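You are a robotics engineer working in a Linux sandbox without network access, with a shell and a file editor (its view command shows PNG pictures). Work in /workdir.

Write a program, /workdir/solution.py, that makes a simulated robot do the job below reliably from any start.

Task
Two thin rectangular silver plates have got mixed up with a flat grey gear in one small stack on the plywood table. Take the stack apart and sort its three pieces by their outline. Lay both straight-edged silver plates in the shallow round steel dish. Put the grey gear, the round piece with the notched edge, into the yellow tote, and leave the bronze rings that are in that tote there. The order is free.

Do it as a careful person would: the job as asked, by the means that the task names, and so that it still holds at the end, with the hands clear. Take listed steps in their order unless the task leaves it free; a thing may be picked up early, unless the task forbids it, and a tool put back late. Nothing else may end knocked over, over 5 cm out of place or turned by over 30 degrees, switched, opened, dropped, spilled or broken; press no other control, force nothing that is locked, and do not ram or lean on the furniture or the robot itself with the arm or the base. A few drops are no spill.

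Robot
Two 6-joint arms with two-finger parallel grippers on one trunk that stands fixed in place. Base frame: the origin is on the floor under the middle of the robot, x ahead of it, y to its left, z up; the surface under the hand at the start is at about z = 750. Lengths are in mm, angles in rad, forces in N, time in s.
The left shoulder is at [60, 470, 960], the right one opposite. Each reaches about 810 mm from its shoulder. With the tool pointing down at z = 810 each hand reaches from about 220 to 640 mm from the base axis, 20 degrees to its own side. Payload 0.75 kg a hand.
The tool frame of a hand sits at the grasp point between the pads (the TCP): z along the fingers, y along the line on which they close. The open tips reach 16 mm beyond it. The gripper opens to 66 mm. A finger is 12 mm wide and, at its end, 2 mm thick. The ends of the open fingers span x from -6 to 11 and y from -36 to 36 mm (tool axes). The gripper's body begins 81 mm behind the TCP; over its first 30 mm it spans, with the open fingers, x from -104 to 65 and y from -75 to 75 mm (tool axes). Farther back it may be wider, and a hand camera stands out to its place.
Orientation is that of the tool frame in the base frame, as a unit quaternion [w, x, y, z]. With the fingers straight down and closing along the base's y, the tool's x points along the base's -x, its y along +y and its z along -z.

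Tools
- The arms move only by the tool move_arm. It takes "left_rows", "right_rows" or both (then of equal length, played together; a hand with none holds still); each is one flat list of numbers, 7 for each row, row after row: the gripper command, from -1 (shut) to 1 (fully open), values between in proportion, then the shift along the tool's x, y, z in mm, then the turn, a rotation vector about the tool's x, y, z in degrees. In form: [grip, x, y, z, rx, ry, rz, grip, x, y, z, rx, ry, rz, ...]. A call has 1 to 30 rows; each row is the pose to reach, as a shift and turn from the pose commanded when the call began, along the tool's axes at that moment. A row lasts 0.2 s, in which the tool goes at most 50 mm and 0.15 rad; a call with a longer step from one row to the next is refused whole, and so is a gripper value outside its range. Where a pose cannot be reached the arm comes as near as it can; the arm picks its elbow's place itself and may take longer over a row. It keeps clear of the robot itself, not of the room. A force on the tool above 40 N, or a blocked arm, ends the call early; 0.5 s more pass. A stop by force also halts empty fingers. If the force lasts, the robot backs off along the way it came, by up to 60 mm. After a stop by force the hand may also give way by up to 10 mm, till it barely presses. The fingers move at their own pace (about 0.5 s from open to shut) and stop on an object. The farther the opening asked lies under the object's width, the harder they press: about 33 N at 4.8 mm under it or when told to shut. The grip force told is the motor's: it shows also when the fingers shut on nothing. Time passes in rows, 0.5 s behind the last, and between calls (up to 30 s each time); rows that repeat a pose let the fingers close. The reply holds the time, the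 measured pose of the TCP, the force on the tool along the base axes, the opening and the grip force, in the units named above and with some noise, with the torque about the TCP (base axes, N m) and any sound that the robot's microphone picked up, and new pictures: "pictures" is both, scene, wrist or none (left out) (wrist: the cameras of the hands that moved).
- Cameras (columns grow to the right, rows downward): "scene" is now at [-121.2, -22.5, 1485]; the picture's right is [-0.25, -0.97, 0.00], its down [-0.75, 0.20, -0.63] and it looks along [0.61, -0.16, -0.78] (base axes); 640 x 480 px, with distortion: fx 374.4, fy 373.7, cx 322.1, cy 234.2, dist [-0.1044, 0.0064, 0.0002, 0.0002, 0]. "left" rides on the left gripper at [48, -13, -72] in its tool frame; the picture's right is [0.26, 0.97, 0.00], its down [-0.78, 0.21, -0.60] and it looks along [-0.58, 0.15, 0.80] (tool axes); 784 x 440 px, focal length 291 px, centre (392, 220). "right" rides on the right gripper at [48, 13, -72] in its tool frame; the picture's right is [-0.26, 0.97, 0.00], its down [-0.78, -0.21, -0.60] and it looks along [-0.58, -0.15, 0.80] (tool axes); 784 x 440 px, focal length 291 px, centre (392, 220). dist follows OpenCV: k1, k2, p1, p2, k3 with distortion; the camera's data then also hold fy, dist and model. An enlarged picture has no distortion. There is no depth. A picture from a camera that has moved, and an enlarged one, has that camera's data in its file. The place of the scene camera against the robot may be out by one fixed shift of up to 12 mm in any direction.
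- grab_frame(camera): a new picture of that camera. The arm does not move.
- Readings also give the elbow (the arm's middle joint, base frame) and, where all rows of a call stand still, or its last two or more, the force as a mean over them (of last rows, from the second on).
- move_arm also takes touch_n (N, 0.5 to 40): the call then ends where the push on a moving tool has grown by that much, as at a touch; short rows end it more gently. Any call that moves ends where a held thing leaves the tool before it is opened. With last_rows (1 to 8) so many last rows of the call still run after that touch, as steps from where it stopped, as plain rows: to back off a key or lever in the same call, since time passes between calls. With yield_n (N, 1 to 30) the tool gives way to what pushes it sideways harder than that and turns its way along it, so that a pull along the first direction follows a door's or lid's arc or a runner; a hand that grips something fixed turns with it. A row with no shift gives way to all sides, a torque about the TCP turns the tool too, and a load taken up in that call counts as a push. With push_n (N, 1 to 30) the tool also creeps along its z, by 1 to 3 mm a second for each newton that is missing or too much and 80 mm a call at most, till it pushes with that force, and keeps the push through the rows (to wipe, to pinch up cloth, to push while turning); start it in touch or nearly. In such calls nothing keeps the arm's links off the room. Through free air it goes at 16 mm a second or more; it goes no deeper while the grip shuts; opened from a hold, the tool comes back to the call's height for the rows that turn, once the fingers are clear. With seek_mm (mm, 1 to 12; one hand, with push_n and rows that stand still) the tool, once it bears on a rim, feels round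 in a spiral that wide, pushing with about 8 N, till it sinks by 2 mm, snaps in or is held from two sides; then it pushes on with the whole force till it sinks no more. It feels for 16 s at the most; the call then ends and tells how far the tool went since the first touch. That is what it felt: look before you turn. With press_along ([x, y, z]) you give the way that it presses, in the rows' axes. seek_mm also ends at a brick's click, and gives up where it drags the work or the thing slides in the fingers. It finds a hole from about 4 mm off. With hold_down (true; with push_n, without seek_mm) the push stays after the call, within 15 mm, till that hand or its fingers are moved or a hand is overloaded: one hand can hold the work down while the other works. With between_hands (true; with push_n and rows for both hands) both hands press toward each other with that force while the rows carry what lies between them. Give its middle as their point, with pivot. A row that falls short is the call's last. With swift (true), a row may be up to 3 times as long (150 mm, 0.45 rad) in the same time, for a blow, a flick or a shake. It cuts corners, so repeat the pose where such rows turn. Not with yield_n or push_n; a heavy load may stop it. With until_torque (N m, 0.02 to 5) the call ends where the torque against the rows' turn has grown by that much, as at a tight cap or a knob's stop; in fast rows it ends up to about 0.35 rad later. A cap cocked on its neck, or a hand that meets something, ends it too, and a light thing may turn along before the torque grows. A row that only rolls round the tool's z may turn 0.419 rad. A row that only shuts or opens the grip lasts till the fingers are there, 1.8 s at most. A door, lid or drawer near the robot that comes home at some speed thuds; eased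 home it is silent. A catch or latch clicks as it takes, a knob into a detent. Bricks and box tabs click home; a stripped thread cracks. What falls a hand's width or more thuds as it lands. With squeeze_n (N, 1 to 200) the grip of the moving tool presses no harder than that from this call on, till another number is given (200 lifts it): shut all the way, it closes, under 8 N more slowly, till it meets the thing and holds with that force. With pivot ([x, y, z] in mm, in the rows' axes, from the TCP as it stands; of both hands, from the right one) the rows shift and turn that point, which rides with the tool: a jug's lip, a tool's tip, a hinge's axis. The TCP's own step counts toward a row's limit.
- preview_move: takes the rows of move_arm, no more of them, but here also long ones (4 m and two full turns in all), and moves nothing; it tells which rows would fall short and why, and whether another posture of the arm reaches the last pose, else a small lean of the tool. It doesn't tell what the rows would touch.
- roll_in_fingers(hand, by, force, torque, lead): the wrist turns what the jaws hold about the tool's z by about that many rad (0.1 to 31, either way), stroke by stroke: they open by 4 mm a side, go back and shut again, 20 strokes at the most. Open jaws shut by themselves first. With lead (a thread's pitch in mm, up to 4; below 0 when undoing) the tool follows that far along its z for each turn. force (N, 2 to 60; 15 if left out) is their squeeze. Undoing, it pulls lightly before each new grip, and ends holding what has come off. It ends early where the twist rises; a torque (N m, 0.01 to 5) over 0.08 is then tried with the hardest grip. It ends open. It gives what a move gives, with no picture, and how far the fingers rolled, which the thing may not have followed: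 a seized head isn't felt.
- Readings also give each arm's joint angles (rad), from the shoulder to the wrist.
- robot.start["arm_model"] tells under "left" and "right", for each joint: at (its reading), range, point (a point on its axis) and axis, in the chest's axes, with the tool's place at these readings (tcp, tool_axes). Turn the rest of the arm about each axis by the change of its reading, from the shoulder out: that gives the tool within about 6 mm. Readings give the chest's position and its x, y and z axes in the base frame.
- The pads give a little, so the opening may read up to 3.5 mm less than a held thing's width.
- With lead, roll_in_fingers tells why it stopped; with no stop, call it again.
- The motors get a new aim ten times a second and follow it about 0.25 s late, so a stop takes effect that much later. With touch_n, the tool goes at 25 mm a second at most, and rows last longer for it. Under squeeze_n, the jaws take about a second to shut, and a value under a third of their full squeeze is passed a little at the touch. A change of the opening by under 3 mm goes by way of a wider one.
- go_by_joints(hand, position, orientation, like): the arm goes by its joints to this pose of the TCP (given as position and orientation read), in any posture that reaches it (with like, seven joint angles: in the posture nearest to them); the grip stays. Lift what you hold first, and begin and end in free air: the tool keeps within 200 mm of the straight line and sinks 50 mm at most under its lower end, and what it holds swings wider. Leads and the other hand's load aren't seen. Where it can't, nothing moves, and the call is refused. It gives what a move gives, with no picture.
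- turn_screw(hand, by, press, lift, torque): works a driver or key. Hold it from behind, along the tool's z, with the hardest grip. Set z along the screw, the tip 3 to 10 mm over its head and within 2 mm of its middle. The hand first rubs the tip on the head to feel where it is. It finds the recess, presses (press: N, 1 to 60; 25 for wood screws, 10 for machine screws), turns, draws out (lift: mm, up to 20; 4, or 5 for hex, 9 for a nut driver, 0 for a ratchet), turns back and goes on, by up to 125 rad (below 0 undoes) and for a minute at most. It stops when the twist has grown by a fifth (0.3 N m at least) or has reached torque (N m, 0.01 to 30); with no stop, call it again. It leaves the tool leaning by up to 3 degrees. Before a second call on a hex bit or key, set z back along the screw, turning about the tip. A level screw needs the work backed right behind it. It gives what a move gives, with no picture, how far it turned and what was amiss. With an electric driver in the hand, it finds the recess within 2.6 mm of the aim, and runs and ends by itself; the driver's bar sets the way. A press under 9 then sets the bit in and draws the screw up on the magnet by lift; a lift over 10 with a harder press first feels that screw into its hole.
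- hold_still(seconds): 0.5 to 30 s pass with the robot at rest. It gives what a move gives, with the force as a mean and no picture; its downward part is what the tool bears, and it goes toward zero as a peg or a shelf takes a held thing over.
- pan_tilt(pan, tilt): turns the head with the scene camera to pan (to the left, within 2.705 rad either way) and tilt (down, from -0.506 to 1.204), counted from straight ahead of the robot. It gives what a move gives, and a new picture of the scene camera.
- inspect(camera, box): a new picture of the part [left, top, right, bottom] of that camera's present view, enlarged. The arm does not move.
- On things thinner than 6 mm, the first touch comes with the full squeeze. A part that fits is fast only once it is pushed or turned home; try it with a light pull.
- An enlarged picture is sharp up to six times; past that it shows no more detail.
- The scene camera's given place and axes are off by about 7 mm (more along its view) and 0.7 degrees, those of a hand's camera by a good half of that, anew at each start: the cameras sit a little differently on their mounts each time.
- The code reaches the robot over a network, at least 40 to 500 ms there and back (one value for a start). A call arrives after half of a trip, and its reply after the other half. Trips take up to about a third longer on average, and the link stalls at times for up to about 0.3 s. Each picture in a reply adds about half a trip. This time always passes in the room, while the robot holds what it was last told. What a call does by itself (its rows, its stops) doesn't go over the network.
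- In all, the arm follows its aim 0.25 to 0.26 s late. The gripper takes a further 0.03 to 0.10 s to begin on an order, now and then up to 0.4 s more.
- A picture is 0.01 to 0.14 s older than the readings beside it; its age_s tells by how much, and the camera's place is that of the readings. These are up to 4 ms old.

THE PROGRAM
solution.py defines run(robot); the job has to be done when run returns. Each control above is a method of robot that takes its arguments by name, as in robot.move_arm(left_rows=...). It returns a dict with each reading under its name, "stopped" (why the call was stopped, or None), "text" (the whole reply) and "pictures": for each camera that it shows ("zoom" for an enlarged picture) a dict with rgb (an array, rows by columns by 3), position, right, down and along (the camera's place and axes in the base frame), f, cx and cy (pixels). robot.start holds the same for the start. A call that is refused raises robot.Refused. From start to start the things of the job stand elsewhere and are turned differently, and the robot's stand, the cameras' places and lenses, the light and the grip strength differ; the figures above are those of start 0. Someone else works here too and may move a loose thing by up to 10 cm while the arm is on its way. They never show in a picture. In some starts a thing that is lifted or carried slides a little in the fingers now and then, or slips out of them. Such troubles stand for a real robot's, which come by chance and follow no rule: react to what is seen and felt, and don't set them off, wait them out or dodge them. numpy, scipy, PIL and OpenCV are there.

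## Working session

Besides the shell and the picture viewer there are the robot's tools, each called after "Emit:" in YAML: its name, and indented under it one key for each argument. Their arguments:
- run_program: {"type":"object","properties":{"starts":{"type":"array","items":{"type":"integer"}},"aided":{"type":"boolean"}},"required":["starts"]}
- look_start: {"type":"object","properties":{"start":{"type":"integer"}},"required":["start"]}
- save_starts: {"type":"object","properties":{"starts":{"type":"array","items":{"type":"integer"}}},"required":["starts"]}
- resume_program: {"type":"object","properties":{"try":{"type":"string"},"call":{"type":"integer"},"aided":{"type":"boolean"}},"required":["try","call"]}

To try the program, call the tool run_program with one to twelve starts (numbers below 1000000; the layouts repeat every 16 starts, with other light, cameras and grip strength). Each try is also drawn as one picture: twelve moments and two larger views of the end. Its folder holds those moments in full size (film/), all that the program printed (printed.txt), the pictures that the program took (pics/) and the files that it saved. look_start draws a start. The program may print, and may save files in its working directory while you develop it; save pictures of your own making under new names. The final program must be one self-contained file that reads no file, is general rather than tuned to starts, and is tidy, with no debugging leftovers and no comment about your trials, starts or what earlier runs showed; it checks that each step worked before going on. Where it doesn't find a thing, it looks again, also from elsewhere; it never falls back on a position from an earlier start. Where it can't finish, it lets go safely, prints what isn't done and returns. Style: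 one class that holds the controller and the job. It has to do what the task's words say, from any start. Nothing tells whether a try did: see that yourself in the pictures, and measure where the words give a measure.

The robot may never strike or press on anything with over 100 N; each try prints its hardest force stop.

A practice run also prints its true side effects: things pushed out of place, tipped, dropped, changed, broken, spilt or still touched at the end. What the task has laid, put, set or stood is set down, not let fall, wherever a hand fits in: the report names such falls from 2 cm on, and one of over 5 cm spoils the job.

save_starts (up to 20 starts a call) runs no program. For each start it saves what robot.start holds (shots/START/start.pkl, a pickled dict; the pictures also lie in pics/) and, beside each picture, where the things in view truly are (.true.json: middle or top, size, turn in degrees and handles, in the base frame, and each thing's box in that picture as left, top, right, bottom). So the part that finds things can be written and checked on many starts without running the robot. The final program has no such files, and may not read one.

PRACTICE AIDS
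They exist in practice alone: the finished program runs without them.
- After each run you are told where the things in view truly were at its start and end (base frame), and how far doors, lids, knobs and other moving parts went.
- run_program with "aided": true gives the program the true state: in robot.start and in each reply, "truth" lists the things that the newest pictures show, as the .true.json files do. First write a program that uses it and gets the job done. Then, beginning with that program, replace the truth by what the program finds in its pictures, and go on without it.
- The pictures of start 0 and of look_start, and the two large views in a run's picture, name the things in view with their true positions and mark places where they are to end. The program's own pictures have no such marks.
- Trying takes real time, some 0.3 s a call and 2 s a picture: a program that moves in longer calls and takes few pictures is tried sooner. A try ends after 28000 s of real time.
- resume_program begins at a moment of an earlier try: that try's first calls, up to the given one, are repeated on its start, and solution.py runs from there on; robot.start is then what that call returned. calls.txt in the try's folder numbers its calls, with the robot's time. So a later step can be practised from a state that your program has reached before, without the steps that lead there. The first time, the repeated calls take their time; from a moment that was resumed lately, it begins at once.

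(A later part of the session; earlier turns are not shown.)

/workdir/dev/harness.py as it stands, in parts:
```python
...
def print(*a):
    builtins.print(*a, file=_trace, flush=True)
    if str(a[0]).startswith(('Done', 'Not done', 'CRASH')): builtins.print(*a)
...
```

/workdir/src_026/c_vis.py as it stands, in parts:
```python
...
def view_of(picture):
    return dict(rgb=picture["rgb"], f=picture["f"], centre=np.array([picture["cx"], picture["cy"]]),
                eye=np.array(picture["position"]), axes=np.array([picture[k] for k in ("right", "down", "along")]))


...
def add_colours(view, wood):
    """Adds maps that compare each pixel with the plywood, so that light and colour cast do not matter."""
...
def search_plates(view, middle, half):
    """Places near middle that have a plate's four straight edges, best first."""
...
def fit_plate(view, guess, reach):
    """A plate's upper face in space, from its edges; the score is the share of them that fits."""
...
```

View /tmp/f150.png

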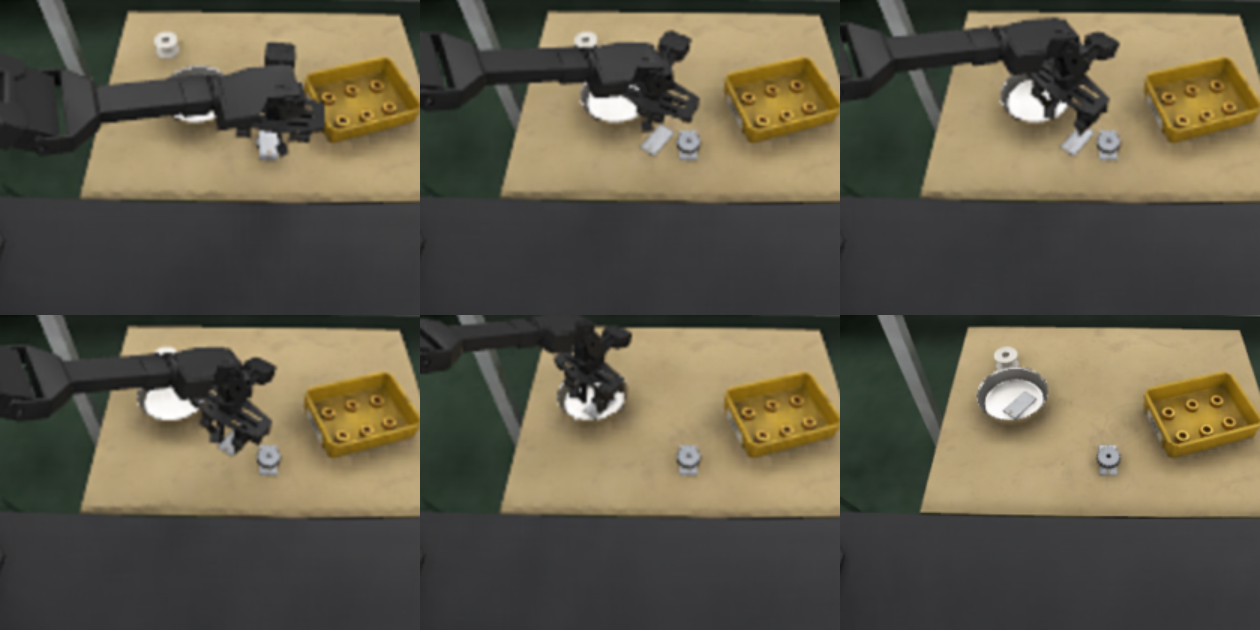

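Emit:
run_program:
  starts: [160,161,162,163,164,165,166,167,168,169,170,171]

```text
start 160: the program ran to its end; ended at 198 s after 118 calls; force stops 0; side effects: none; picture: runs/029_start160/film.png
truly, at the start (base frame, mm): lot plate middle [290.0, -50.0, 769.0], turned 0.0 degrees; steel parts dish middle [430.0, 30.0, 771.0], turned 0.0 degrees; spur gear middle [290.0, -50.0, 761.0], turned 0.0 degrees; odd parts tote middle [498.0, -182.0, 775.0], turned -147.0 degrees; lot plate middle [290.0, -50.0, 752.0], turned 0.0 degrees; bronze bush middle [438.0, -156.0, 760.0], turned -160.0 degrees; bronze bush middle [468.0, -201.0, 760.0], turned -152.0 degrees; bronze bush middle [490.0, -117.0, 760.0], turned -127.0 degrees; bronze bush middle [503.0, -245.0, 760.0], turned -162.0 degrees; bronze bush middle [527.0, -163.0, 760.0], turned -170.0 degrees; bronze bush middle [555.0, -213.0, 760.0], turned -123.0 degrees; coil bobbin middle [550.0, 180.0, 768.0], turned 0.0 degrees
truly, at the end (base frame, mm): lot plate middle [413.0, 16.0, 766.0], turned -46.0 degrees; steel parts dish middle [430.0, 30.0, 771.0], turned 1.0 degrees; spur gear middle [508.0, -201.0, 760.0], turned 32.0 degrees; odd parts tote middle [497.0, -180.0, 775.0], turned -147.0 degrees; lot plate middle [446.0, 47.0, 766.0], turned 136.0 degrees; bronze bush middle [503.0, -244.0, 760.0], turned -162.0 degrees; bronze bush middle [468.0, -200.0, 760.0], turned -152.0 degrees; bronze bush middle [438.0, -155.0, 760.0], turned -160.0 degrees
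Trying again: the plate is not where it was
Done: all three pieces are sorted.

start 161: the program ran to its end; ended at 261 s after 135 calls; force stops 0; side effects: none; picture: runs/029_start161/film.png
truly, at the start (base frame, mm): lot plate middle [290.0, 50.0, 769.0], turned 0.0 degrees; steel parts dish middle [407.0, 230.0, 771.0], turned 22.0 degrees; spur gear middle [290.0, 50.0, 761.0], turned 0.0 degrees; odd parts tote middle [430.0, -169.0, 775.0], turned 13.0 degrees; lot plate middle [290.0, 50.0, 752.0], turned 0.0 degrees; bronze bush middle [388.0, -120.0, 760.0], turned 36.0 degrees; bronze bush middle [396.0, -177.0, 760.0], turned -10.0 degrees; bronze bush middle [448.0, -109.0, 760.0], turned -2.0 degrees; bronze bush middle [465.0, -161.0, 760.0], turned 7.0 degrees; bronze bush middle [414.0, -232.0, 760.0], turned 33.0 degrees; bronze bush middle [476.0, -215.0, 760.0], turned 0.0 degrees; coil bobbin middle [550.0, 280.0, 768.0], turned 0.0 degrees
truly, at the end (base frame, mm): lot plate middle [414.0, 251.0, 766.0], turned -12.0 degrees; steel parts dish middle [407.0, 230.0, 771.0], turned 22.0 degrees; spur gear middle [423.0, -147.0, 760.0], turned -56.0 degrees; odd parts tote middle [430.0, -169.0, 775.0], turned 13.0 degrees; lot plate middle [407.0, 207.0, 766.0], turned -7.0 degrees; bronze bush middle [414.0, -232.0, 760.0], turned 33.0 degrees; bronze bush middle [396.0, -177.0, 760.0], turned -10.0 degrees; bronze bush middle [476.0, -215.0, 760.0], turned 0.0 degrees; coil bobbin middle [550.0, 280.0, 768.0], turned 0.0 degrees; bronze bush middle [388.0, -120.0, 760.0], turned 36.0 degrees; bronze bush middle [465.0, -161.0, 760.0], turned 7.0 degrees
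Trying again: the gear slipped out of the fingers
Done: all three pieces are sorted.

start 162: the program ran to its end; ended at 225 s after 124 calls; force stops 0; side effects: none; picture: runs/029_start162/film.png
truly, at the start (base frame, mm): lot plate middle [340.0, 50.0, 769.0], turned 0.0 degrees; steel parts dish middle [448.0, 232.0, 771.0], turned 58.0 degrees; spur gear middle [340.0, 50.0, 761.0], turned 0.0 degrees; odd parts tote middle [576.0, -73.0, 775.0], turned 114.0 degrees; lot plate middle [340.0, 50.0, 752.0], turned 0.0 degrees; bronze bush middle [513.0, -67.0, 760.0], turned 99.0 degrees; bronze bush middle [536.0, -124.0, 760.0], turned 137.0 degrees; bronze bush middle [562.0, -41.0, 760.0], turned 108.0 degrees; bronze bush middle [590.0, -105.0, 760.0], turned 91.0 degrees; coil bobbin middle [600.0, 280.0, 768.0], turned 0.0 degrees; bronze bush middle [612.0, -19.0, 760.0], turned 101.0 degrees; bronze bush middle [641.0, -76.0, 760.0], turned 134.0 degrees
truly, at the end (base frame, mm): lot plate middle [440.0, 210.0, 766.0], turned -13.0 degrees; steel parts dish middle [448.0, 232.0, 771.0], turned 59.0 degrees; spur gear middle [555.0, -84.0, 760.0], turned 18.0 degrees; odd parts tote middle [576.0, -73.0, 775.0], turned 114.0 degrees; lot plate middle [455.0, 253.0, 766.0], turned -16.0 degrees
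Trying again: the plate is not where it was
Done: all three pieces are sorted.

start 163: the program ran to its end; ended at 181 s after 105 calls; force stops 0; side effects: none; picture: runs/029_start163/film.png
truly, at the start (base frame, mm): lot plate middle [290.0, 50.0, 769.0], turned 0.0 degrees; steel parts dish middle [353.0, 234.0, 771.0], turned -40.0 degrees; spur gear middle [290.0, 50.0, 761.0], turned 0.0 degrees; odd parts tote middle [560.0, -20.0, 775.0], turned 144.0 degrees; lot plate middle [290.0, 50.0, 752.0], turned 0.0 degrees; bronze bush middle [503.0, -47.0, 760.0], turned 129.0 degrees; coil bobbin middle [550.0, 280.0, 768.0], turned 0.0 degrees; bronze bush middle [531.0, 1.0, 760.0], turned 139.0 degrees; bronze bush middle [551.0, -84.0, 760.0], turned 168.0 degrees; bronze bush middle [563.0, 45.0, 760.0], turned 131.0 degrees; bronze bush middle [588.0, -40.0, 760.0], turned 121.0 degrees; bronze bush middle [618.0, 10.0, 760.0], turned 164.0 degrees
truly, at the end (base frame, mm): lot plate middle [346.0, 209.0, 766.0], turned -11.0 degrees; steel parts dish middle [353.0, 234.0, 771.0], turned -40.0 degrees; spur gear middle [551.0, -36.0, 760.0], turned 57.0 degrees; odd parts tote middle [560.0, -20.0, 775.0], turned 144.0 degrees; lot plate middle [358.0, 254.0, 766.0], turned -13.0 degrees; coil bobbin middle [550.0, 280.0, 768.0], turned 0.0 degrees
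Done: all three pieces are sorted.

start 164: the program ran to its end; ended at 203 s after 111 calls; force stops 0; side effects: none; picture: runs/029_start164/film.png
truly, at the start (base frame, mm): lot plate middle [290.0, 50.0, 769.0], turned 0.0 degrees; steel parts dish middle [382.0, 265.0, 771.0], turned -169.0 degrees; spur gear middle [290.0, 50.0, 761.0], turned 0.0 degrees; odd parts tote middle [370.0, -117.0, 775.0], turned -163.0 degrees; lot plate middle [290.0, 50.0, 752.0], turned 0.0 degrees; bronze bush middle [320.0, -75.0, 760.0], turned -176.0 degrees; bronze bush middle [336.0, -127.0, 760.0], turned -168.0 degrees; bronze bush middle [380.0, -53.0, 760.0], turned -143.0 degrees; bronze bush middle [403.0, -107.0, 760.0], turned 175.0 degrees; bronze bush middle [357.0, -178.0, 760.0], turned -178.0 degrees; bronze bush middle [416.0, -162.0, 760.0], turned -139.0 degrees; coil bobbin middle [550.0, 280.0, 768.0], turned 0.0 degrees
truly, at the end (base frame, mm): lot plate middle [392.0, 291.0, 766.0], turned -20.0 degrees; steel parts dish middle [382.0, 264.0, 771.0], turned -167.0 degrees; spur gear middle [356.0, -93.0, 760.0], turned 30.0 degrees; odd parts tote middle [370.0, -117.0, 775.0], turned -163.0 degrees; lot plate middle [377.0, 244.0, 766.0], turned -13.0 degrees; bronze bush middle [357.0, -178.0, 760.0], turned -178.0 degrees; bronze bush middle [336.0, -127.0, 760.0], turned -168.0 degrees; bronze bush middle [416.0, -162.0, 760.0], turned -139.0 degrees; coil bobbin middle [550.0, 280.0, 768.0], turned 0.0 degrees
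Done: all three pieces are sorted.

start 165: the program ran to its end; ended at 224 s after 121 calls; force stops 0; side effects: none; picture: runs/029_start165/film.png
truly, at the start (base frame, mm): lot plate middle [290.0, 50.0, 769.0], turned 0.0 degrees; steel parts dish middle [460.0, 137.0, 771.0], turned -105.0 degrees; spur gear middle [290.0, 50.0, 761.0], turned 0.0 degrees; odd parts tote middle [566.0, -89.0, 775.0], turned -54.0 degrees; lot plate middle [290.0, 50.0, 752.0], turned 0.0 degrees; coil bobbin middle [550.0, 280.0, 768.0], turned 0.0 degrees; bronze bush middle [502.0, -100.0, 760.0], turned -34.0 degrees; bronze bush middle [545.0, -61.0, 760.0], turned -77.0 degrees; bronze bush middle [542.0, -150.0, 760.0], turned -67.0 degrees; bronze bush middle [594.0, -31.0, 760.0], turned -30.0 degrees; bronze bush middle [587.0, -118.0, 760.0], turned -60.0 degrees
truly, at the end (base frame, mm): lot plate middle [464.0, 157.0, 766.0], turned -13.0 degrees; steel parts dish middle [460.0, 137.0, 771.0], turned -104.0 degrees; spur gear middle [544.0, -101.0, 760.0], turned 35.0 degrees; odd parts tote middle [565.0, -87.0, 775.0], turned -54.0 degrees; lot plate middle [458.0, 111.0, 766.0], turned -12.0 degrees; coil bobbin middle [550.0, 280.0, 768.0], turned 0.0 degrees
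Done: all three pieces are sorted.

start 166: the program ran to its end; ended at 179 s after 109 calls; force stops 0; side effects: none; picture: runs/029_start166/film.png
truly, at the start (base frame, mm): lot plate middle [340.0, -50.0, 769.0], turned 0.0 degrees; steel parts dish middle [440.0, 95.0, 771.0], turned 123.0 degrees; spur gear middle [340.0, -50.0, 761.0], turned 0.0 degrees; odd parts tote middle [442.0, -244.0, 775.0], turned -163.0 degrees; lot plate middle [340.0, -50.0, 752.0], turned 0.0 degrees; bronze bush middle [392.0, -202.0, 760.0], turned -176.0 degrees; bronze bush middle [408.0, -254.0, 760.0], turned -169.0 degrees; bronze bush middle [453.0, -180.0, 760.0], turned -143.0 degrees; bronze bush middle [475.0, -234.0, 760.0], turned 174.0 degrees; bronze bush middle [429.0, -305.0, 760.0], turned -178.0 degrees; bronze bush middle [488.0, -290.0, 760.0], turned -139.0 degrees; coil bobbin middle [600.0, 180.0, 768.0], turned 0.0 degrees
truly, at the end (base frame, mm): lot plate middle [460.0, 89.0, 766.0], turned 66.0 degrees; steel parts dish middle [437.0, 95.0, 771.0], turned 126.0 degrees; spur gear middle [435.0, -223.0, 760.0], turned 18.0 degrees; odd parts tote middle [442.0, -246.0, 775.0], turned -163.0 degrees; lot plate middle [420.0, 106.0, 766.0], turned 59.0 degrees; bronze bush middle [429.0, -306.0, 760.0], turned -178.0 degrees; bronze bush middle [408.0, -255.0, 760.0], turned -169.0 degrees; bronze bush middle [393.0, -203.0, 760.0], turned -176.0 degrees; bronze bush middle [488.0, -291.0, 760.0], turned -139.0 degrees; bronze bush middle [476.0, -235.0, 760.0], turned 174.0 degrees; bronze bush middle [453.0, -181.0, 760.0], turned -143.0 degrees
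Done: all three pieces are sorted.

start 167: the program ran to its end; ended at 291 s after 166 calls; force stops 0; side effects: none; picture: runs/029_start167/film.png
truly, at the start (base frame, mm): lot plate middle [290.0, -50.0, 769.0], turned 0.0 degrees; steel parts dish middle [347.0, 113.0, 771.0], turned -150.0 degrees; spur gear middle [290.0, -50.0, 761.0], turned 0.0 degrees; odd parts tote middle [570.0, -205.0, 775.0], turned -29.0 degrees; lot plate middle [290.0, -50.0, 752.0], turned 0.0 degrees; coil bobbin middle [550.0, 180.0, 768.0], turned 0.0 degrees; bronze bush middle [517.0, -242.0, 760.0], turned -9.0 degrees; bronze bush middle [540.0, -188.0, 760.0], turned -52.0 degrees; bronze bush middle [571.0, -140.0, 760.0], turned -5.0 degrees; bronze bush middle [574.0, -270.0, 760.0], turned -42.0 degrees; bronze bush middle [601.0, -222.0, 760.0], turned -34.0 degrees; bronze bush middle [623.0, -171.0, 760.0], turned -44.0 degrees
truly, at the end (base frame, mm): lot plate middle [340.0, 91.0, 766.0], turned -12.0 degrees; steel parts dish middle [346.0, 113.0, 771.0], turned -149.0 degrees; spur gear middle [588.0, -180.0, 760.0], turned -6.0 degrees; odd parts tote middle [570.0, -205.0, 775.0], turned -29.0 degrees; lot plate middle [352.0, 133.0, 766.0], turned 167.0 degrees; bronze bush middle [517.0, -242.0, 760.0], turned -9.0 degrees
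Trying again: the gear slipped out of the fingers
Trying again: the plate is not where it was
Trying again: the plate is not where it was
Trying again: the plate is not where it was
Done: all three pieces are sorted.

start 168: the program ran to its end; ended at 207 s after 125 calls; force stops 0; side effects: none; picture: runs/029_start168/film.png
truly, at the start (base frame, mm): lot plate middle [290.0, 50.0, 769.0], turned 0.0 degrees; steel parts dish middle [415.0, 164.0, 771.0], turned 85.0 degrees; spur gear middle [290.0, 50.0, 761.0], turned 0.0 degrees; odd parts tote middle [565.0, -97.0, 775.0], turned -46.0 degrees; lot plate middle [290.0, 50.0, 752.0], turned 0.0 degrees; bronze bush middle [503.0, -116.0, 760.0], turned -26.0 degrees; bronze bush middle [541.0, -72.0, 760.0], turned -69.0 degrees; bronze bush middle [549.0, -160.0, 760.0], turned -60.0 degrees; coil bobbin middle [550.0, 280.0, 768.0], turned 0.0 degrees; bronze bush middle [589.0, -123.0, 760.0], turned -52.0 degrees; bronze bush middle [585.0, -35.0, 760.0], turned -23.0 degrees; bronze bush middle [626.0, -81.0, 760.0], turned -61.0 degrees
truly, at the end (base frame, mm): lot plate middle [408.0, 138.0, 766.0], turned -12.0 degrees; steel parts dish middle [415.0, 164.0, 771.0], turned 86.0 degrees; spur gear middle [542.0, -115.0, 760.0], turned 43.0 degrees; odd parts tote middle [565.0, -97.0, 775.0], turned -47.0 degrees; lot plate middle [421.0, 185.0, 766.0], turned -13.0 degrees; coil bobbin middle [550.0, 280.0, 768.0], turned 0.0 degrees
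Trying again: the plate is not where it was
Done: all three pieces are sorted.

start 169: the program ran to its end; ended at 216 s after 132 calls; force stops 0; side effects: none; picture: runs/029_start169/film.png
truly, at the start (base frame, mm): lot plate middle [290.0, 100.0, 769.0], turned 0.0 degrees; steel parts dish middle [574.0, 156.0, 771.0], turned -133.0 degrees; spur gear middle [290.0, 100.0, 761.0], turned 0.0 degrees; odd parts tote middle [446.0, -87.0, 775.0], turned 78.0 degrees; lot plate middle [290.0, 100.0, 752.0], turned 0.0 degrees; bronze bush middle [384.0, -105.0, 760.0], turned 102.0 degrees; bronze bush middle [399.0, -46.0, 760.0], turned 63.0 degrees; bronze bush middle [439.0, -121.0, 760.0], turned 55.0 degrees; bronze bush middle [454.0, -52.0, 760.0], turned 72.0 degrees; bronze bush middle [497.0, -128.0, 760.0], turned 98.0 degrees; bronze bush middle [507.0, -64.0, 760.0], turned 65.0 degrees; coil bobbin middle [550.0, 330.0, 768.0], turned 0.0 degrees
truly, at the end (base frame, mm): lot plate middle [580.0, 180.0, 766.0], turned -16.0 degrees; steel parts dish middle [575.0, 157.0, 771.0], turned -132.0 degrees; spur gear middle [420.0, -81.0, 760.0], turned 10.0 degrees; odd parts tote middle [446.0, -87.0, 775.0], turned 78.0 degrees; lot plate middle [568.0, 135.0, 766.0], turned -18.0 degrees; coil bobbin middle [550.0, 330.0, 768.0], turned 0.0 degrees
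Trying again: the gear slipped out of the fingers
Done: all three pieces are sorted.

start 170: the program ran to its end; ended at 205 s after 115 calls; force stops 0; side effects: none; picture: runs/029_start170/film.png
truly, at the start (base frame, mm): lot plate middle [340.0, -50.0, 769.0], turned 0.0 degrees; steel parts dish middle [351.0, 86.0, 771.0], turned 163.0 degrees; spur gear middle [340.0, -50.0, 761.0], turned 0.0 degrees; odd parts tote middle [482.0, -248.0, 775.0], turned -124.0 degrees; lot plate middle [340.0, -50.0, 752.0], turned 0.0 degrees; bronze bush middle [417.0, -247.0, 760.0], turned -137.0 degrees; bronze bush middle [450.0, -192.0, 760.0], turned -104.0 degrees; bronze bush middle [462.0, -277.0, 760.0], turned -129.0 degrees; bronze bush middle [501.0, -219.0, 760.0], turned -147.0 degrees; bronze bush middle [511.0, -304.0, 760.0], turned -139.0 degrees; bronze bush middle [547.0, -254.0, 760.0], turned -100.0 degrees; coil bobbin middle [600.0, 180.0, 768.0], turned 0.0 degrees
truly, at the end (base frame, mm): lot plate middle [413.0, 90.0, 766.0], turned 63.0 degrees; steel parts dish middle [432.0, 75.0, 771.0], turned 160.0 degrees; spur gear middle [459.0, -235.0, 760.0], turned 53.0 degrees; odd parts tote middle [482.0, -248.0, 775.0], turned -124.0 degrees; lot plate middle [453.0, 68.0, 766.0], turned -113.0 degrees; bronze bush middle [417.0, -247.0, 760.0], turned -137.0 degrees; bronze bush middle [462.0, -277.0, 760.0], turned -129.0 degrees; bronze bush middle [511.0, -304.0, 760.0], turned -139.0 degrees; bronze bush middle [450.0, -192.0, 760.0], turned -104.0 degrees; bronze bush middle [501.0, -219.0, 760.0], turned -147.0 degrees
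Done: all three pieces are sorted.

start 171: the program ran to its end; ended at 222 s after 110 calls; force stops 0; side effects: none; picture: runs/029_start171/film.png
truly, at the start (base frame, mm): lot plate middle [290.0, 0.0, 769.0], turned 0.0 degrees; steel parts dish middle [393.0, 171.0, 771.0], turned 58.0 degrees; spur gear middle [290.0, 0.0, 761.0], turned 0.0 degrees; odd parts tote middle [402.0, -192.0, 775.0], turned 98.0 degrees; lot plate middle [290.0, 0.0, 752.0], turned 0.0 degrees; bronze bush middle [344.0, -169.0, 760.0], turned 83.0 degrees; bronze bush middle [398.0, -157.0, 760.0], turned 92.0 degrees; bronze bush middle [349.0, -230.0, 760.0], turned 121.0 degrees; bronze bush middle [452.0, -150.0, 760.0], turned 84.0 degrees; bronze bush middle [407.0, -226.0, 760.0], turned 75.0 degrees; bronze bush middle [463.0, -213.0, 760.0], turned 118.0 degrees; coil bobbin middle [550.0, 230.0, 768.0], turned 0.0 degrees
truly, at the end (base frame, mm): lot plate middle [389.0, 139.0, 766.0], turned -7.0 degrees; steel parts dish middle [393.0, 170.0, 771.0], turned 57.0 degrees; spur gear middle [435.0, -184.0, 760.0], turned 9.0 degrees; odd parts tote middle [402.0, -192.0, 775.0], turned 98.0 degrees; lot plate middle [398.0, 187.0, 766.0], turned -12.0 degrees; bronze bush middle [349.0, -230.0, 760.0], turned 121.0 degrees; bronze bush middle [407.0, -226.0, 760.0], turned 75.0 degrees; bronze bush middle [344.0, -169.0, 760.0], turned 83.0 degrees; bronze bush middle [463.0, -213.0, 760.0], turned 118.0 degrees; bronze bush middle [398.0, -157.0, 760.0], turned 92.0 degrees
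Done: all three pieces are sorted.
```

View /workdir/runs/029_start167/film.png

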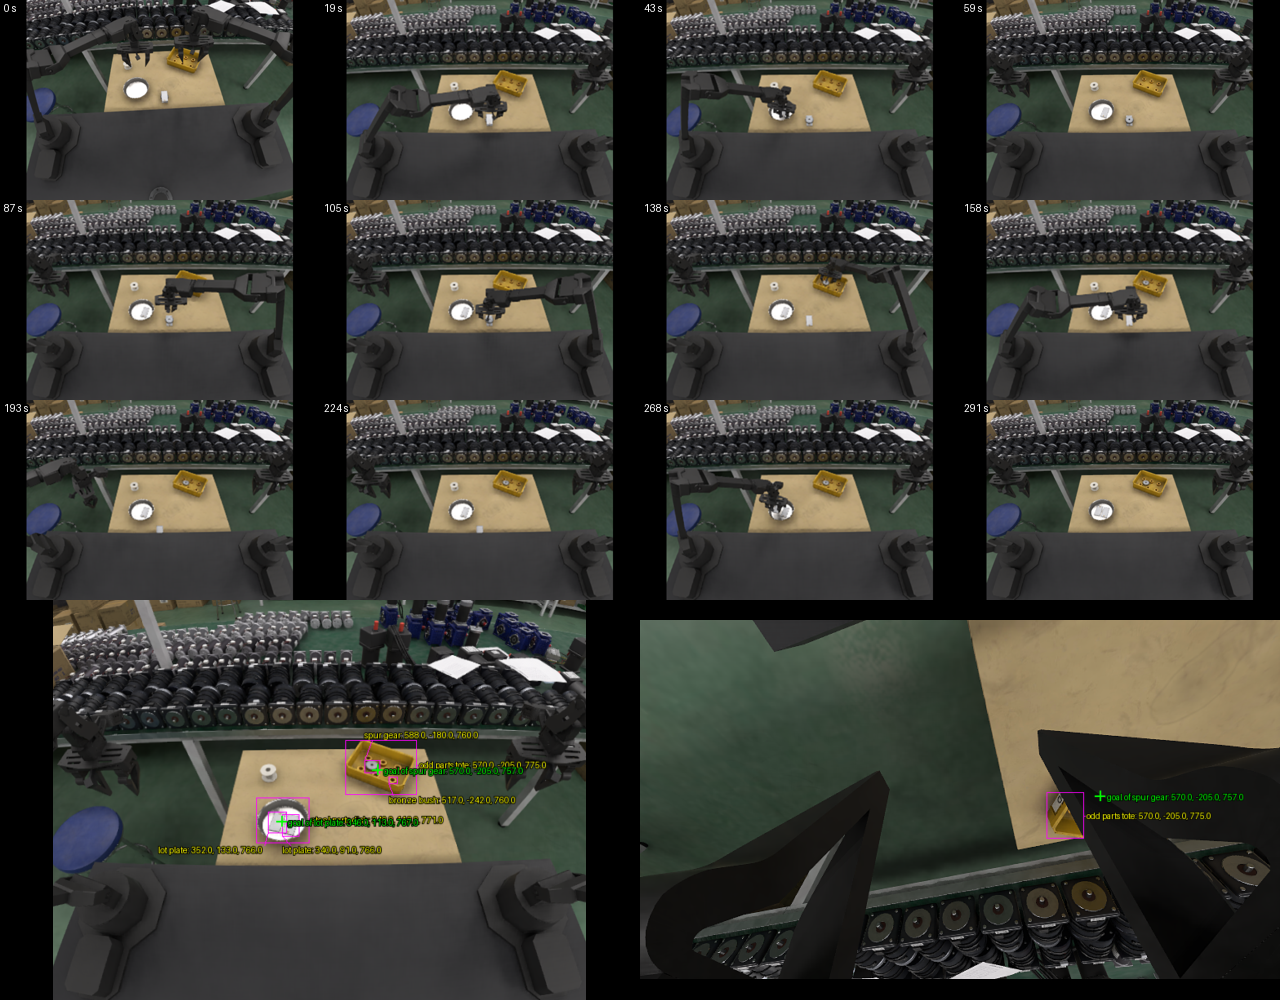

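```bash
cd /workdir && cut -c1-110 runs/029_start167/calls.txt | grep -v move_arm | sed -n 1,140p; ls dev; cat dev/build.py
```

```text
1 0.8 s go_by_joints
3 5.5 s go_by_joints
5 9.9 s pan_tilt
6 9.9 s inspect
7 10.8 s inspect
8 11.4 s inspect
9 12.5 s inspect
10 13.0 s inspect
12 18.8 s inspect
13 19.0 s inspect
15 22.2 s inspect
17 24.2 s inspect
21 31.5 s inspect
24 37.2 s inspect
25 37.4 s grab_frame
27 40.6 s grab_frame
35 53.9 s inspect
37 59.2 s pan_tilt
38 59.2 s inspect
39 60.2 s inspect
40 60.9 s inspect
41 62.0 s inspect
42 62.4 s inspect
44 67.7 s inspect
45 67.9 s inspect
47 71.5 s inspect
49 73.7 s inspect
54 84.7 s go_by_joints
57 91.6 s pan_tilt
58 91.7 s inspect
59 92.5 s inspect
60 93.2 s inspect
61 94.2 s inspect
62 94.6 s inspect
64 100.0 s inspect
66 103.0 s inspect
68 105.5 s inspect
72 112.9 s inspect
75 121.9 s inspect
76 122.0 s grab_frame
78 126.8 s grab_frame
87 142.7 s inspect
90 149.9 s pan_tilt
91 149.9 s inspect
92 150.8 s inspect
93 151.4 s inspect
94 152.3 s inspect
95 152.7 s inspect
97 158.5 s inspect
99 161.3 s inspect
102 170.7 s pan_tilt
103 170.8 s inspect
104 171.6 s inspect
105 172.2 s inspect
106 172.9 s inspect
107 173.2 s inspect
110 184.2 s inspect
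114 197.9 s pan_tilt
115 198.0 s inspect
116 198.7 s inspect
117 199.2 s inspect
118 200.0 s inspect
119 200.4 s inspect
122 211.3 s inspect
126 224.8 s pan_tilt
127 224.9 s inspect
128 225.7 s inspect
129 226.3 s inspect
130 227.2 s inspect
131 227.6 s inspect
134 238.5 s inspect
136 241.6 s inspect
138 243.6 s inspect
143 251.6 s inspect
147 264.5 s inspect
148 264.6 s grab_frame
150 268.1 s grab_frame
160 283.8 s inspect
162 288.6 s pan_tilt
163 288.7 s inspect
164 289.5 s inspect
165 290.0 s inspect
166 290.7 s inspect
arm.py
base.py
build.py
chaos.py
chaos2.py
collect.py
core.py
exp1.py
exp2.py
g1.py
g2.py
gears.pkl
harness.py
kin.py
lib.py
lsv.py
maps.py
mkgear.py
mont.py
rec.py
slips.py
stop.py
t1.py
t10.py
t11.py
t12.py
t13.py
t14.py
t15.py
t16.py
t17.py
t18.py
t19.py
t2.py
t20.py
t3.py
t4.py
t5.py
t6.py
t7.py
t8.py
t9.py
tips.py
tr.sh
views.py
views2.py
views3.py
vis.py
import sys,glob
# build.py final | dev | replay RUN N [extra files] | extra FILE
s=''.join(open(f).read() for f in sorted(glob.glob('/workdir/src/[a-d]_*.py')))
if sys.argv[1]!='final':
    s+=open('/workdir/dev/rec.py').read()+'\nREPLAY=%r\n'%(((sys.argv[2],int(sys.argv[3])) if sys.argv[1]=='replay' else None),)+open('/workdir/dev/harness.py').read()
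    for f in (sys.argv[2:] if sys.argv[1]=='extra' else sys.argv[4:]): s+=open(f).read()
open('/workdir/solution.py','w').write(s); compile(s,'solution.py','exec'); print(len(s.splitlines()),'lines')
```

```bash
cd /workdir && ls runs/029_start167/pics | grep png | tr '\n' ' '; python3 - <<'E'
import glob, cv2, numpy as np
d='runs/029_start167/pics/'
def g(n):
    f=glob.glob(d+'%03d_*.png'%n)
    i=cv2.imread(f[0]); s=min(420/i.shape[1],320/i.shape[0]); i=cv2.resize(i,None,fx=s,fy=s,interpolation=cv2.INTER_AREA)
    o=np.zeros((320,420,3),np.uint8); o[:i.shape[0],:i.shape[1]]=i; cv2.putText(o,f[0].split('/')[-1],(3,14),0,0.5,(0,255,255)); return o
ns=[100,108,111,120,123,132,135,137,139]
cv2.imwrite('/tmp/m167.png', np.vstack([np.hstack([g(n) for n in ns[k:k+3]]) for k in (0,3,6)]))
E
```

```text
000_left.png 000_right.png 000_scene.png 006_scene.png 007_zoom.png 008_zoom.png 009_zoom.png 010_zoom.png 011_zoom.png 014_zoom.png 015_zoom.png 017_zoom.png 020_zoom.png 025_zoom.png 029_zoom.png 030_left.png 032_left.png 042_zoom.png 045_scene.png 046_zoom.png 047_zoom.png 048_zoom.png 049_zoom.png 050_zoom.png 053_zoom.png 054_zoom.png 056_zoom.png 059_zoom.png 069_scene.png 070_zoom.png 071_zoom.png 072_zoom.png 073_zoom.png 074_zoom.png 077_zoom.png 079_zoom.png 082_zoom.png 087_zoom.png 091_zoom.png 092_right.png 094_right.png 105_zoom.png 109_scene.png 110_zoom.png 111_zoom.png 112_zoom.png 113_zoom.png 114_zoom.png 117_zoom.png 119_zoom.png 123_scene.png 124_zoom.png 125_zoom.png 126_zoom.png 127_zoom.png 128_zoom.png 132_zoom.png 137_scene.png 138_zoom.png 139_zoom.png 140_zoom.png 141_zoom.png 142_zoom.png 146_zoom.png 151_scene.png 152_zoom.png 153_zoom.png 154_zoom.png 155_zoom.png 156_zoom.png 160_zoom.png 162_zoom.png 164_zoom.png 170_zoom.png 174_zoom.png 175_left.png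 178_left.png 189_zoom.png 191_scene.png 192_zoom.png 193_zoom.png 194_zoom.png 195_zoom.png Traceback (most recent call last):
  File "<stdin>", line 8, in <module>
  File "<stdin>", line 5, in g
IndexError: list index out of range
```

View /tmp/m167.png

```text
The path /tmp/m167.png does not exist. Please provide a valid path.
```

```bash
cd /workdir && cat dev/harness.py dev/rec.py dev/tr.sh; cat dev/lib.py | head -60; cat /tmp/ed.py | head -20
```

```text
# ======== development harness
import builtins
_trace = open('trace.txt', 'w')
def print(*a):
    builtins.print(*a, file=_trace, flush=True)
    if str(a[0]).startswith(('Done', 'Not done', 'CRASH')): builtins.print(*a)
def _instrument():
    np.set_printoptions(precision=1, suppress=True, linewidth=220)
    def short(x):
        if isinstance(x, SimpleNamespace):
            if hasattr(x, 'shoulder'): return x.name
            if hasattr(x, 'top'): return f"<{x.kind} {x.top} y{np.degrees(x.yaw):.0f} t{np.degrees(np.arccos(min(x.up[2],1))):.0f} s{x.score:.2f}>"
            if hasattr(x, 'cost'):
                a = x.axes
                return f"<plan c{x.cost:.1f} {x.tip} y{np.degrees(np.arctan2(-a[0,1],a[1,1])):.0f} t{np.degrees(np.arccos(min(-a[2,2],1))):.0f} " + " ".join(f"{k}={float(getattr(x,k)):.2f}" for k in ('opening','back','pitch','room') if hasattr(x,k)) + ">"
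        if isinstance(x, dict): return 'view'
        if isinstance(x, (list, tuple)): return '[' + ', '.join(map(short, x)) + ']'
        if isinstance(x, np.ndarray): return str(x) if x.ndim == 1 else 'A'
        if isinstance(x, float): return f'{x:.1f}'
        return str(x)
    depth = [0]; stack = []
    def wrapm(name, after=None, quiet=False):
        f = getattr(Sorter, name)
        def g(self, *a, **k):
            depth[0] += 1; stack.append(name); a0 = short(a)
            try: r = f(self, *a, **k)
            finally: depth[0] -= 1; stack.pop()
            extra = after(self, a, r) if after else ''
            if not quiet: print(f"{self.state['time']:6.1f} #{len(self.robot.log)} {name} {a0} -> {short(r)} {extra}")
            return r
        setattr(Sorter, name, g)
    def keep(self, a, v):
        self.robot.views.append((([s for s in stack if s != 'close_up'] or ['-'])[-1], {k: v[k] for k in ('rgb', 'f', 'centre', 'eye', 'axes')}, len(self.robot.log)))
    wrapm('picture', keep, True)
    wrapm('move', lambda s, a, r: f"err {s.pose()[0]-a[0]} F {s.state[s.arm.name+'_contact_force']} o {s.opening()}")
    wrapm('feel_down', lambda s, a, r: f"tip {s.pose()[0]} F {s.state[s.arm.name+'_contact_force']}")
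    wrapm('jaws', lambda s, a, r: f"o {s.opening()}")
    wrapm('survey', lambda s, a, r: short([t for t in s.things if t.kind not in ('deck', 'ring')]) + f" rings {len(s.known('ring'))} laid {[len(v) for v in s.laid.values()]}")
    wrapm('calibrate', lambda s, a, r: f"{s.arm.mount_shift} {s.arm.calibrated}")
    wrapm('sight_piece', lambda s, a, r: f"droop {np.degrees(turn_of(s.arm.droop))} all {short(s.known('plate','gear'))}")
    wrapm('measure_load', lambda s, a, r: f"{s.held.offset} {np.degrees(s.held.pitch):.0f}")
    wrapm('look_into', lambda s, a, r: short(a[0]) + short([t for t in s.within(a[0]) if t.kind != 'ring']) + f" rings {len(s.known('ring'))}")
    for n in ('hand_pieces', 'plan_grasp', 'plan_placing', 'regain', 'search', 'track_neighbours', 'put_on_table', 'overview', 'slide_clear'): wrapm(n)
    if hasattr(Sorter, 'dev_hook'): Sorter.dev_hook()


def run(robot):
    import traceback
    _instrument()
    now = dict(robot.start)
    robot = Replay(robot, *REPLAY) if REPLAY else Recorder(robot)
    robot.views = []
    try:
        sorter = Sorter(robot)
        if REPLAY and REPLAY[1] == 0: sorter.state.update(now)
        sorter.sort()
    except Exception: print('CRASH', traceback.format_exc())
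    finally: robot.save(robot.views)


def _pack(rgb): return cv2.imencode('.jpg', rgb[..., ::-1], [cv2.IMWRITE_JPEG_QUALITY, 96, cv2.IMWRITE_JPEG_SAMPLING_FACTOR, cv2.IMWRITE_JPEG_SAMPLING_FACTOR_444])[1].tobytes()
def _unpack(b): return np.ascontiguousarray(cv2.imdecode(np.frombuffer(b, np.uint8), 1)[..., ::-1]) if isinstance(b, bytes) else b


class Recorder:
    def __init__(s, robot):
        s.robot = robot; s.start = robot.start; s.Refused = robot.Refused; s.log = []
    def __getattr__(s, name):
        def call(**kw):
            r = getattr(s.robot, name)(**kw); s.log.append((name, kw, r)); return r
        return call
    def save(s, views):
        import pickle
        done = {}
        def pack(v):
            if id(v['rgb']) not in done: done[id(v['rgb'])] = _pack(v['rgb'])
            return {**v, 'rgb': done[id(v['rgb'])]}
        log = [(n, kw, {**r, 'pictures': {k: pack(p) for k, p in (r.get('pictures') or {}).items()}}) for n, kw, r in s.log]
        pickle.dump((s.start, log, [(t, pack(v), n) for t, v, n in views]), open('log.pkl', 'wb'))


class Replay(Recorder):
    """Feeds the first n logged replies of an earlier try to the program, then goes on with the real robot."""
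    def __init__(s, robot, run, n):
        import pickle
        s.robot = robot; s.Refused = getattr(robot, 'Refused', ValueError); s.log = []
        s.start, old, _ = pickle.load(open(f'/workdir/runs/{run}/log.pkl', 'rb')); s.old = old[:n]
    def __getattr__(s, name):
        def call(**kw):
            if len(s.log) < len(s.old):
                e = s.old[len(s.log)]; assert e[0] == name, (len(s.log), e[0], name)
                r = {**e[2], 'pictures': {k: {**p, 'rgb': _unpack(p['rgb'])} for k, p in e[2]['pictures'].items()}}
            else: r = getattr(s.robot, name)(**kw)
            s.log.append((name, kw, r)); return r
        return call
#!/bin/bash
# tr.sh run [from] [to]
grep -av ' move \| jaws \|plan_grasp\|overview\|plan_placing\|regain\|calibrate\|track_n\|feel_down\|measure_load\|hand_pieces' /workdir/runs/$1/trace.txt | sed 's/<dish[^>]*>, <tote[^>]*>, //; s/, <other[^>]*>//g; s/droop.* all/all/; s/  */ /g' | cut -c1-${W:-230} | sed -n "${2:-1},${3:-\$}p"
import sys,pickle,glob,os,time,cv2,numpy as np
np.set_printoptions(precision=1,suppress=True,linewidth=220)
for f in sorted(glob.glob('/workdir/src/[a-d]_*.py')): exec(open(f).read())
exec(open('/workdir/dev/rec.py').read())
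def things(r):
    t=r.get('truth'); return (t['things'] if isinstance(t,dict) else t) or []
def views_of(runs,tags):
    for run in runs:
        st,log,views=pickle.load(open(f'/workdir/runs/{run}/log.pkl','rb')); wood={}
        for t,v,n in views:
            cam=log[n-1][1].get('camera'); use=any(t==x or (x.endswith('*') and t.startswith(x[:-1])) for x in tags)
            if use or cam not in wood: v=add_colours({**v,'rgb':_unpack(v['rgb'])},wood.get(cam)); wood[cam]=v['wood']
            if use: yield run,t,n,v,things(log[n-1][2])
OLD=['006_start0','006_start3','006_start9','007_start13','007_start5','007_start14','007_start4','007_start7','007_start11','007_start2']
def top_of(t): return np.r_[t['centre'][:2],t['foot_top_z'][1]]
def view_at(run,n):
    st,log,views=pickle.load(open(f'/workdir/runs/{run}/log.pkl','rb')); cam=log[n-1][1].get('camera'); wood=None
    mine=[(v,k) for t,v,k in views if log[k-1][1].get('camera')==cam and k<=n]
    for v,k in mine[:1]+mine[-2:]: v=add_colours({**v,'rgb':_unpack(v['rgb'])},wood); wood=v['wood']
    return v,things(log[n-1][2])
import re
def sub(path, old, new):
    s=open(path).read(); assert s.count(old)==1,(path,old,s.count(old)); open(path,'w').write(s.replace(old,new))
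A,B,C,D=['/workdir/src/'+n for n in ('a_head.py','b_geom.py','c_vis.py','d_job.py')]
sub(A,'''SURE = {"plate": 0.68, "gear": 0.35}
FULL = {"plate": 1.0, "gear": 0.72}
''','''SURE = {"plate": 0.68, "gear": 0.45}
''')
sub(B,'(stretch > 592)','(stretch > 590)')
sub(B,'np.sqrt(590 ** 2','np.sqrt(583 ** 2')
sub(C,'''    return pieces


# ---- finding the containers''','''    return pieces


def margin(piece):
    """How much better a piece fits its picture than a reflection or a label would."""
    return piece.score - SURE[piece.kind]
```

```bash
cd /workdir && python3 - <<'E'
import glob, cv2, numpy as np
d='runs/029_start167/pics/'
def g(n):
    f=glob.glob(d+'%03d_*.png'%n)
    i=cv2.imread(f[0]); s=min(420/i.shape[1],320/i.shape[0]); i=cv2.resize(i,None,fx=s,fy=s,interpolation=cv2.INTER_AREA)
    o=np.zeros((320,420,3),np.uint8); o[:i.shape[0],:i.shape[1]]=i; cv2.putText(o,f[0].split('/')[-1],(3,14),0,0.5,(0,255,255)); return o
ns=[119,128,132,142,146,156,160,162,164]
cv2.imwrite('/tmp/m167.png', np.vstack([np.hstack([g(n) for n in ns[k:k+3]]) for k in (0,3,6)]))
E
cat runs/029_start167/pics/132_zoom.json
```

```text
{"position": [309.2, 16.5, 927.5], "right": [0.2414, -0.9705, -0.0004], "down": [-0.7979, -0.1987, 0.5691], "along": [-0.5523, -0.1371, -0.8223], "f": 460.3, "cx": 341.4, "cy": 348.2, "age_s": 0.108}
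```

View /tmp/m167.png

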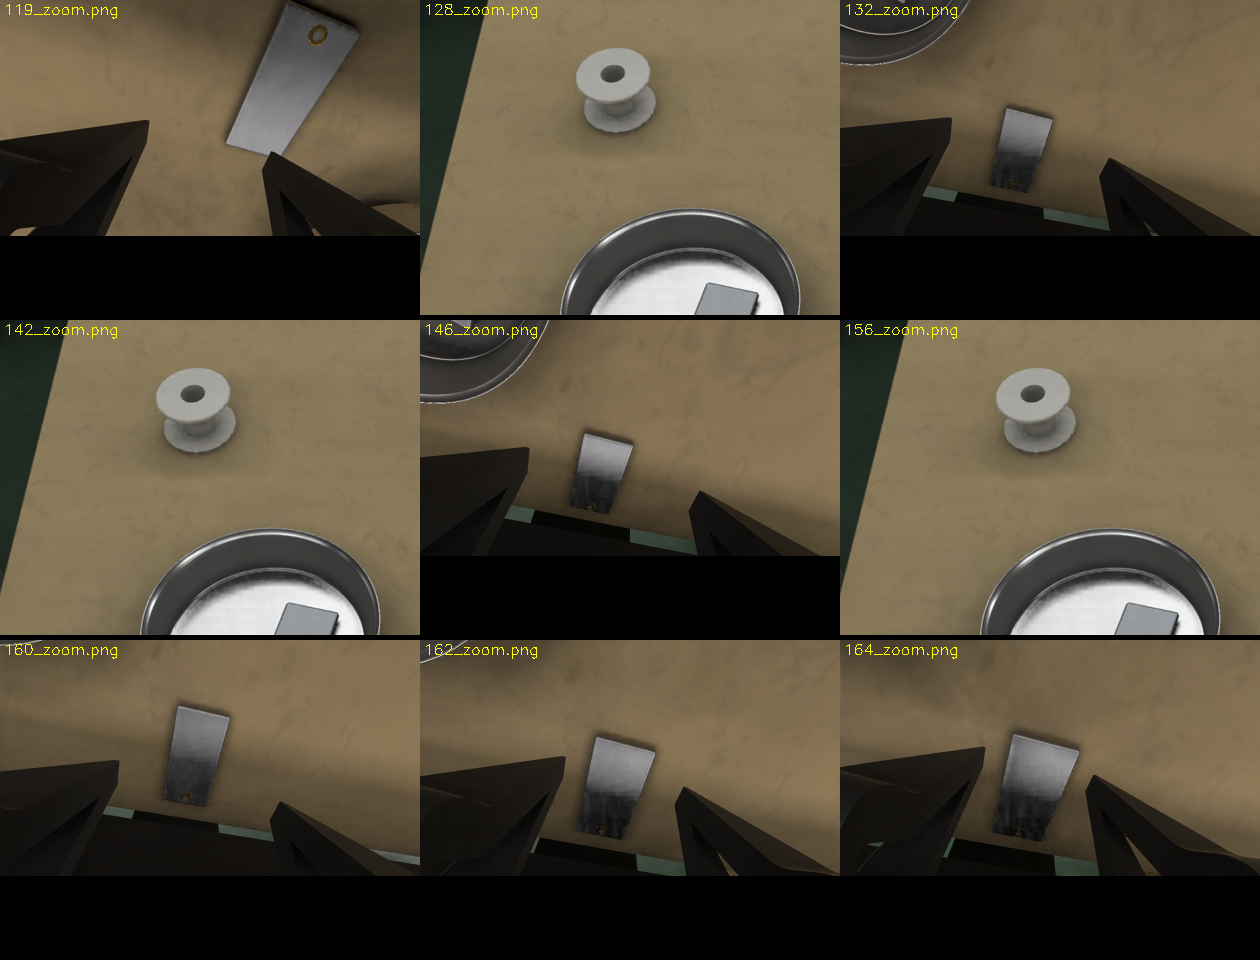

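```bash
cd /workdir && cat > /tmp/v167.py <<'E'
exec(open('/workdir/dev/lib.py').read())
import json
def load(run,n,wood=None):
    f=glob.glob(f'/workdir/runs/{run}/pics/%03d_*.png'%n)[0]
    j=json.load(open(f[:-4]+'.json')); j['rgb']=cv2.imread(f)[...,::-1].copy()
    return add_colours(view_of(j),wood)
def sh(p): return None if p is None else f"{p.kind} {p.top} y{np.degrees(p.yaw):.0f} t{np.degrees(np.arccos(min(p.up[2],1))):.0f} s{p.score:.2f}"
E
cat > /tmp/a.py <<'E'
exec(open('/tmp/v167.py').read())
run='029_start167'
wood=load(run,119)['wood']; print(wood)
out=[]
for n in (132,146,160):
    v=load(run,n,wood)
    mid=np.array([235,-10,755.])
    c=search_plates(v,mid,60)
    print(n,v['rgb'].shape,[sh(p) for p in c])
    for p in c: print('   ',sh(fit_plate(v,p,5)))
    g=np.clip(v['grey']*600+128,0,255).astype(np.uint8); g=np.dstack([g]*3); g[v['hidden']]=(0,0,160)
    b=np.clip((v['blue']-0.5)*200,0,255).astype(np.uint8); b=np.dstack([b]*3)
    out.append(np.hstack([cv2.resize(x,(420,236),interpolation=cv2.INTER_AREA) for x in (v['rgb'][...,::-1],g,b)]))
cv2.imwrite('/tmp/m.png',np.vstack(out))
E
python3 /tmp/a.py
```

```text
0.6777451038360596
132 (440, 784, 3) ['plate [221.4  -2.8 755. ] y0 t0 s0.92']
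    plate [220.3  -2.  752.1] y-0 t0 s0.82
146 (440, 784, 3) ['plate [222.2  -0.4 755. ] y0 t0 s0.85']
    plate [219.7  -0.9 751. ] y-0 t0 s0.76
160 (440, 784, 3) ['plate [220.6  -1.2 755. ] y0 t0 s0.98']
    plate [219.6  -1.7 752.6] y-0 t0 s0.98
```

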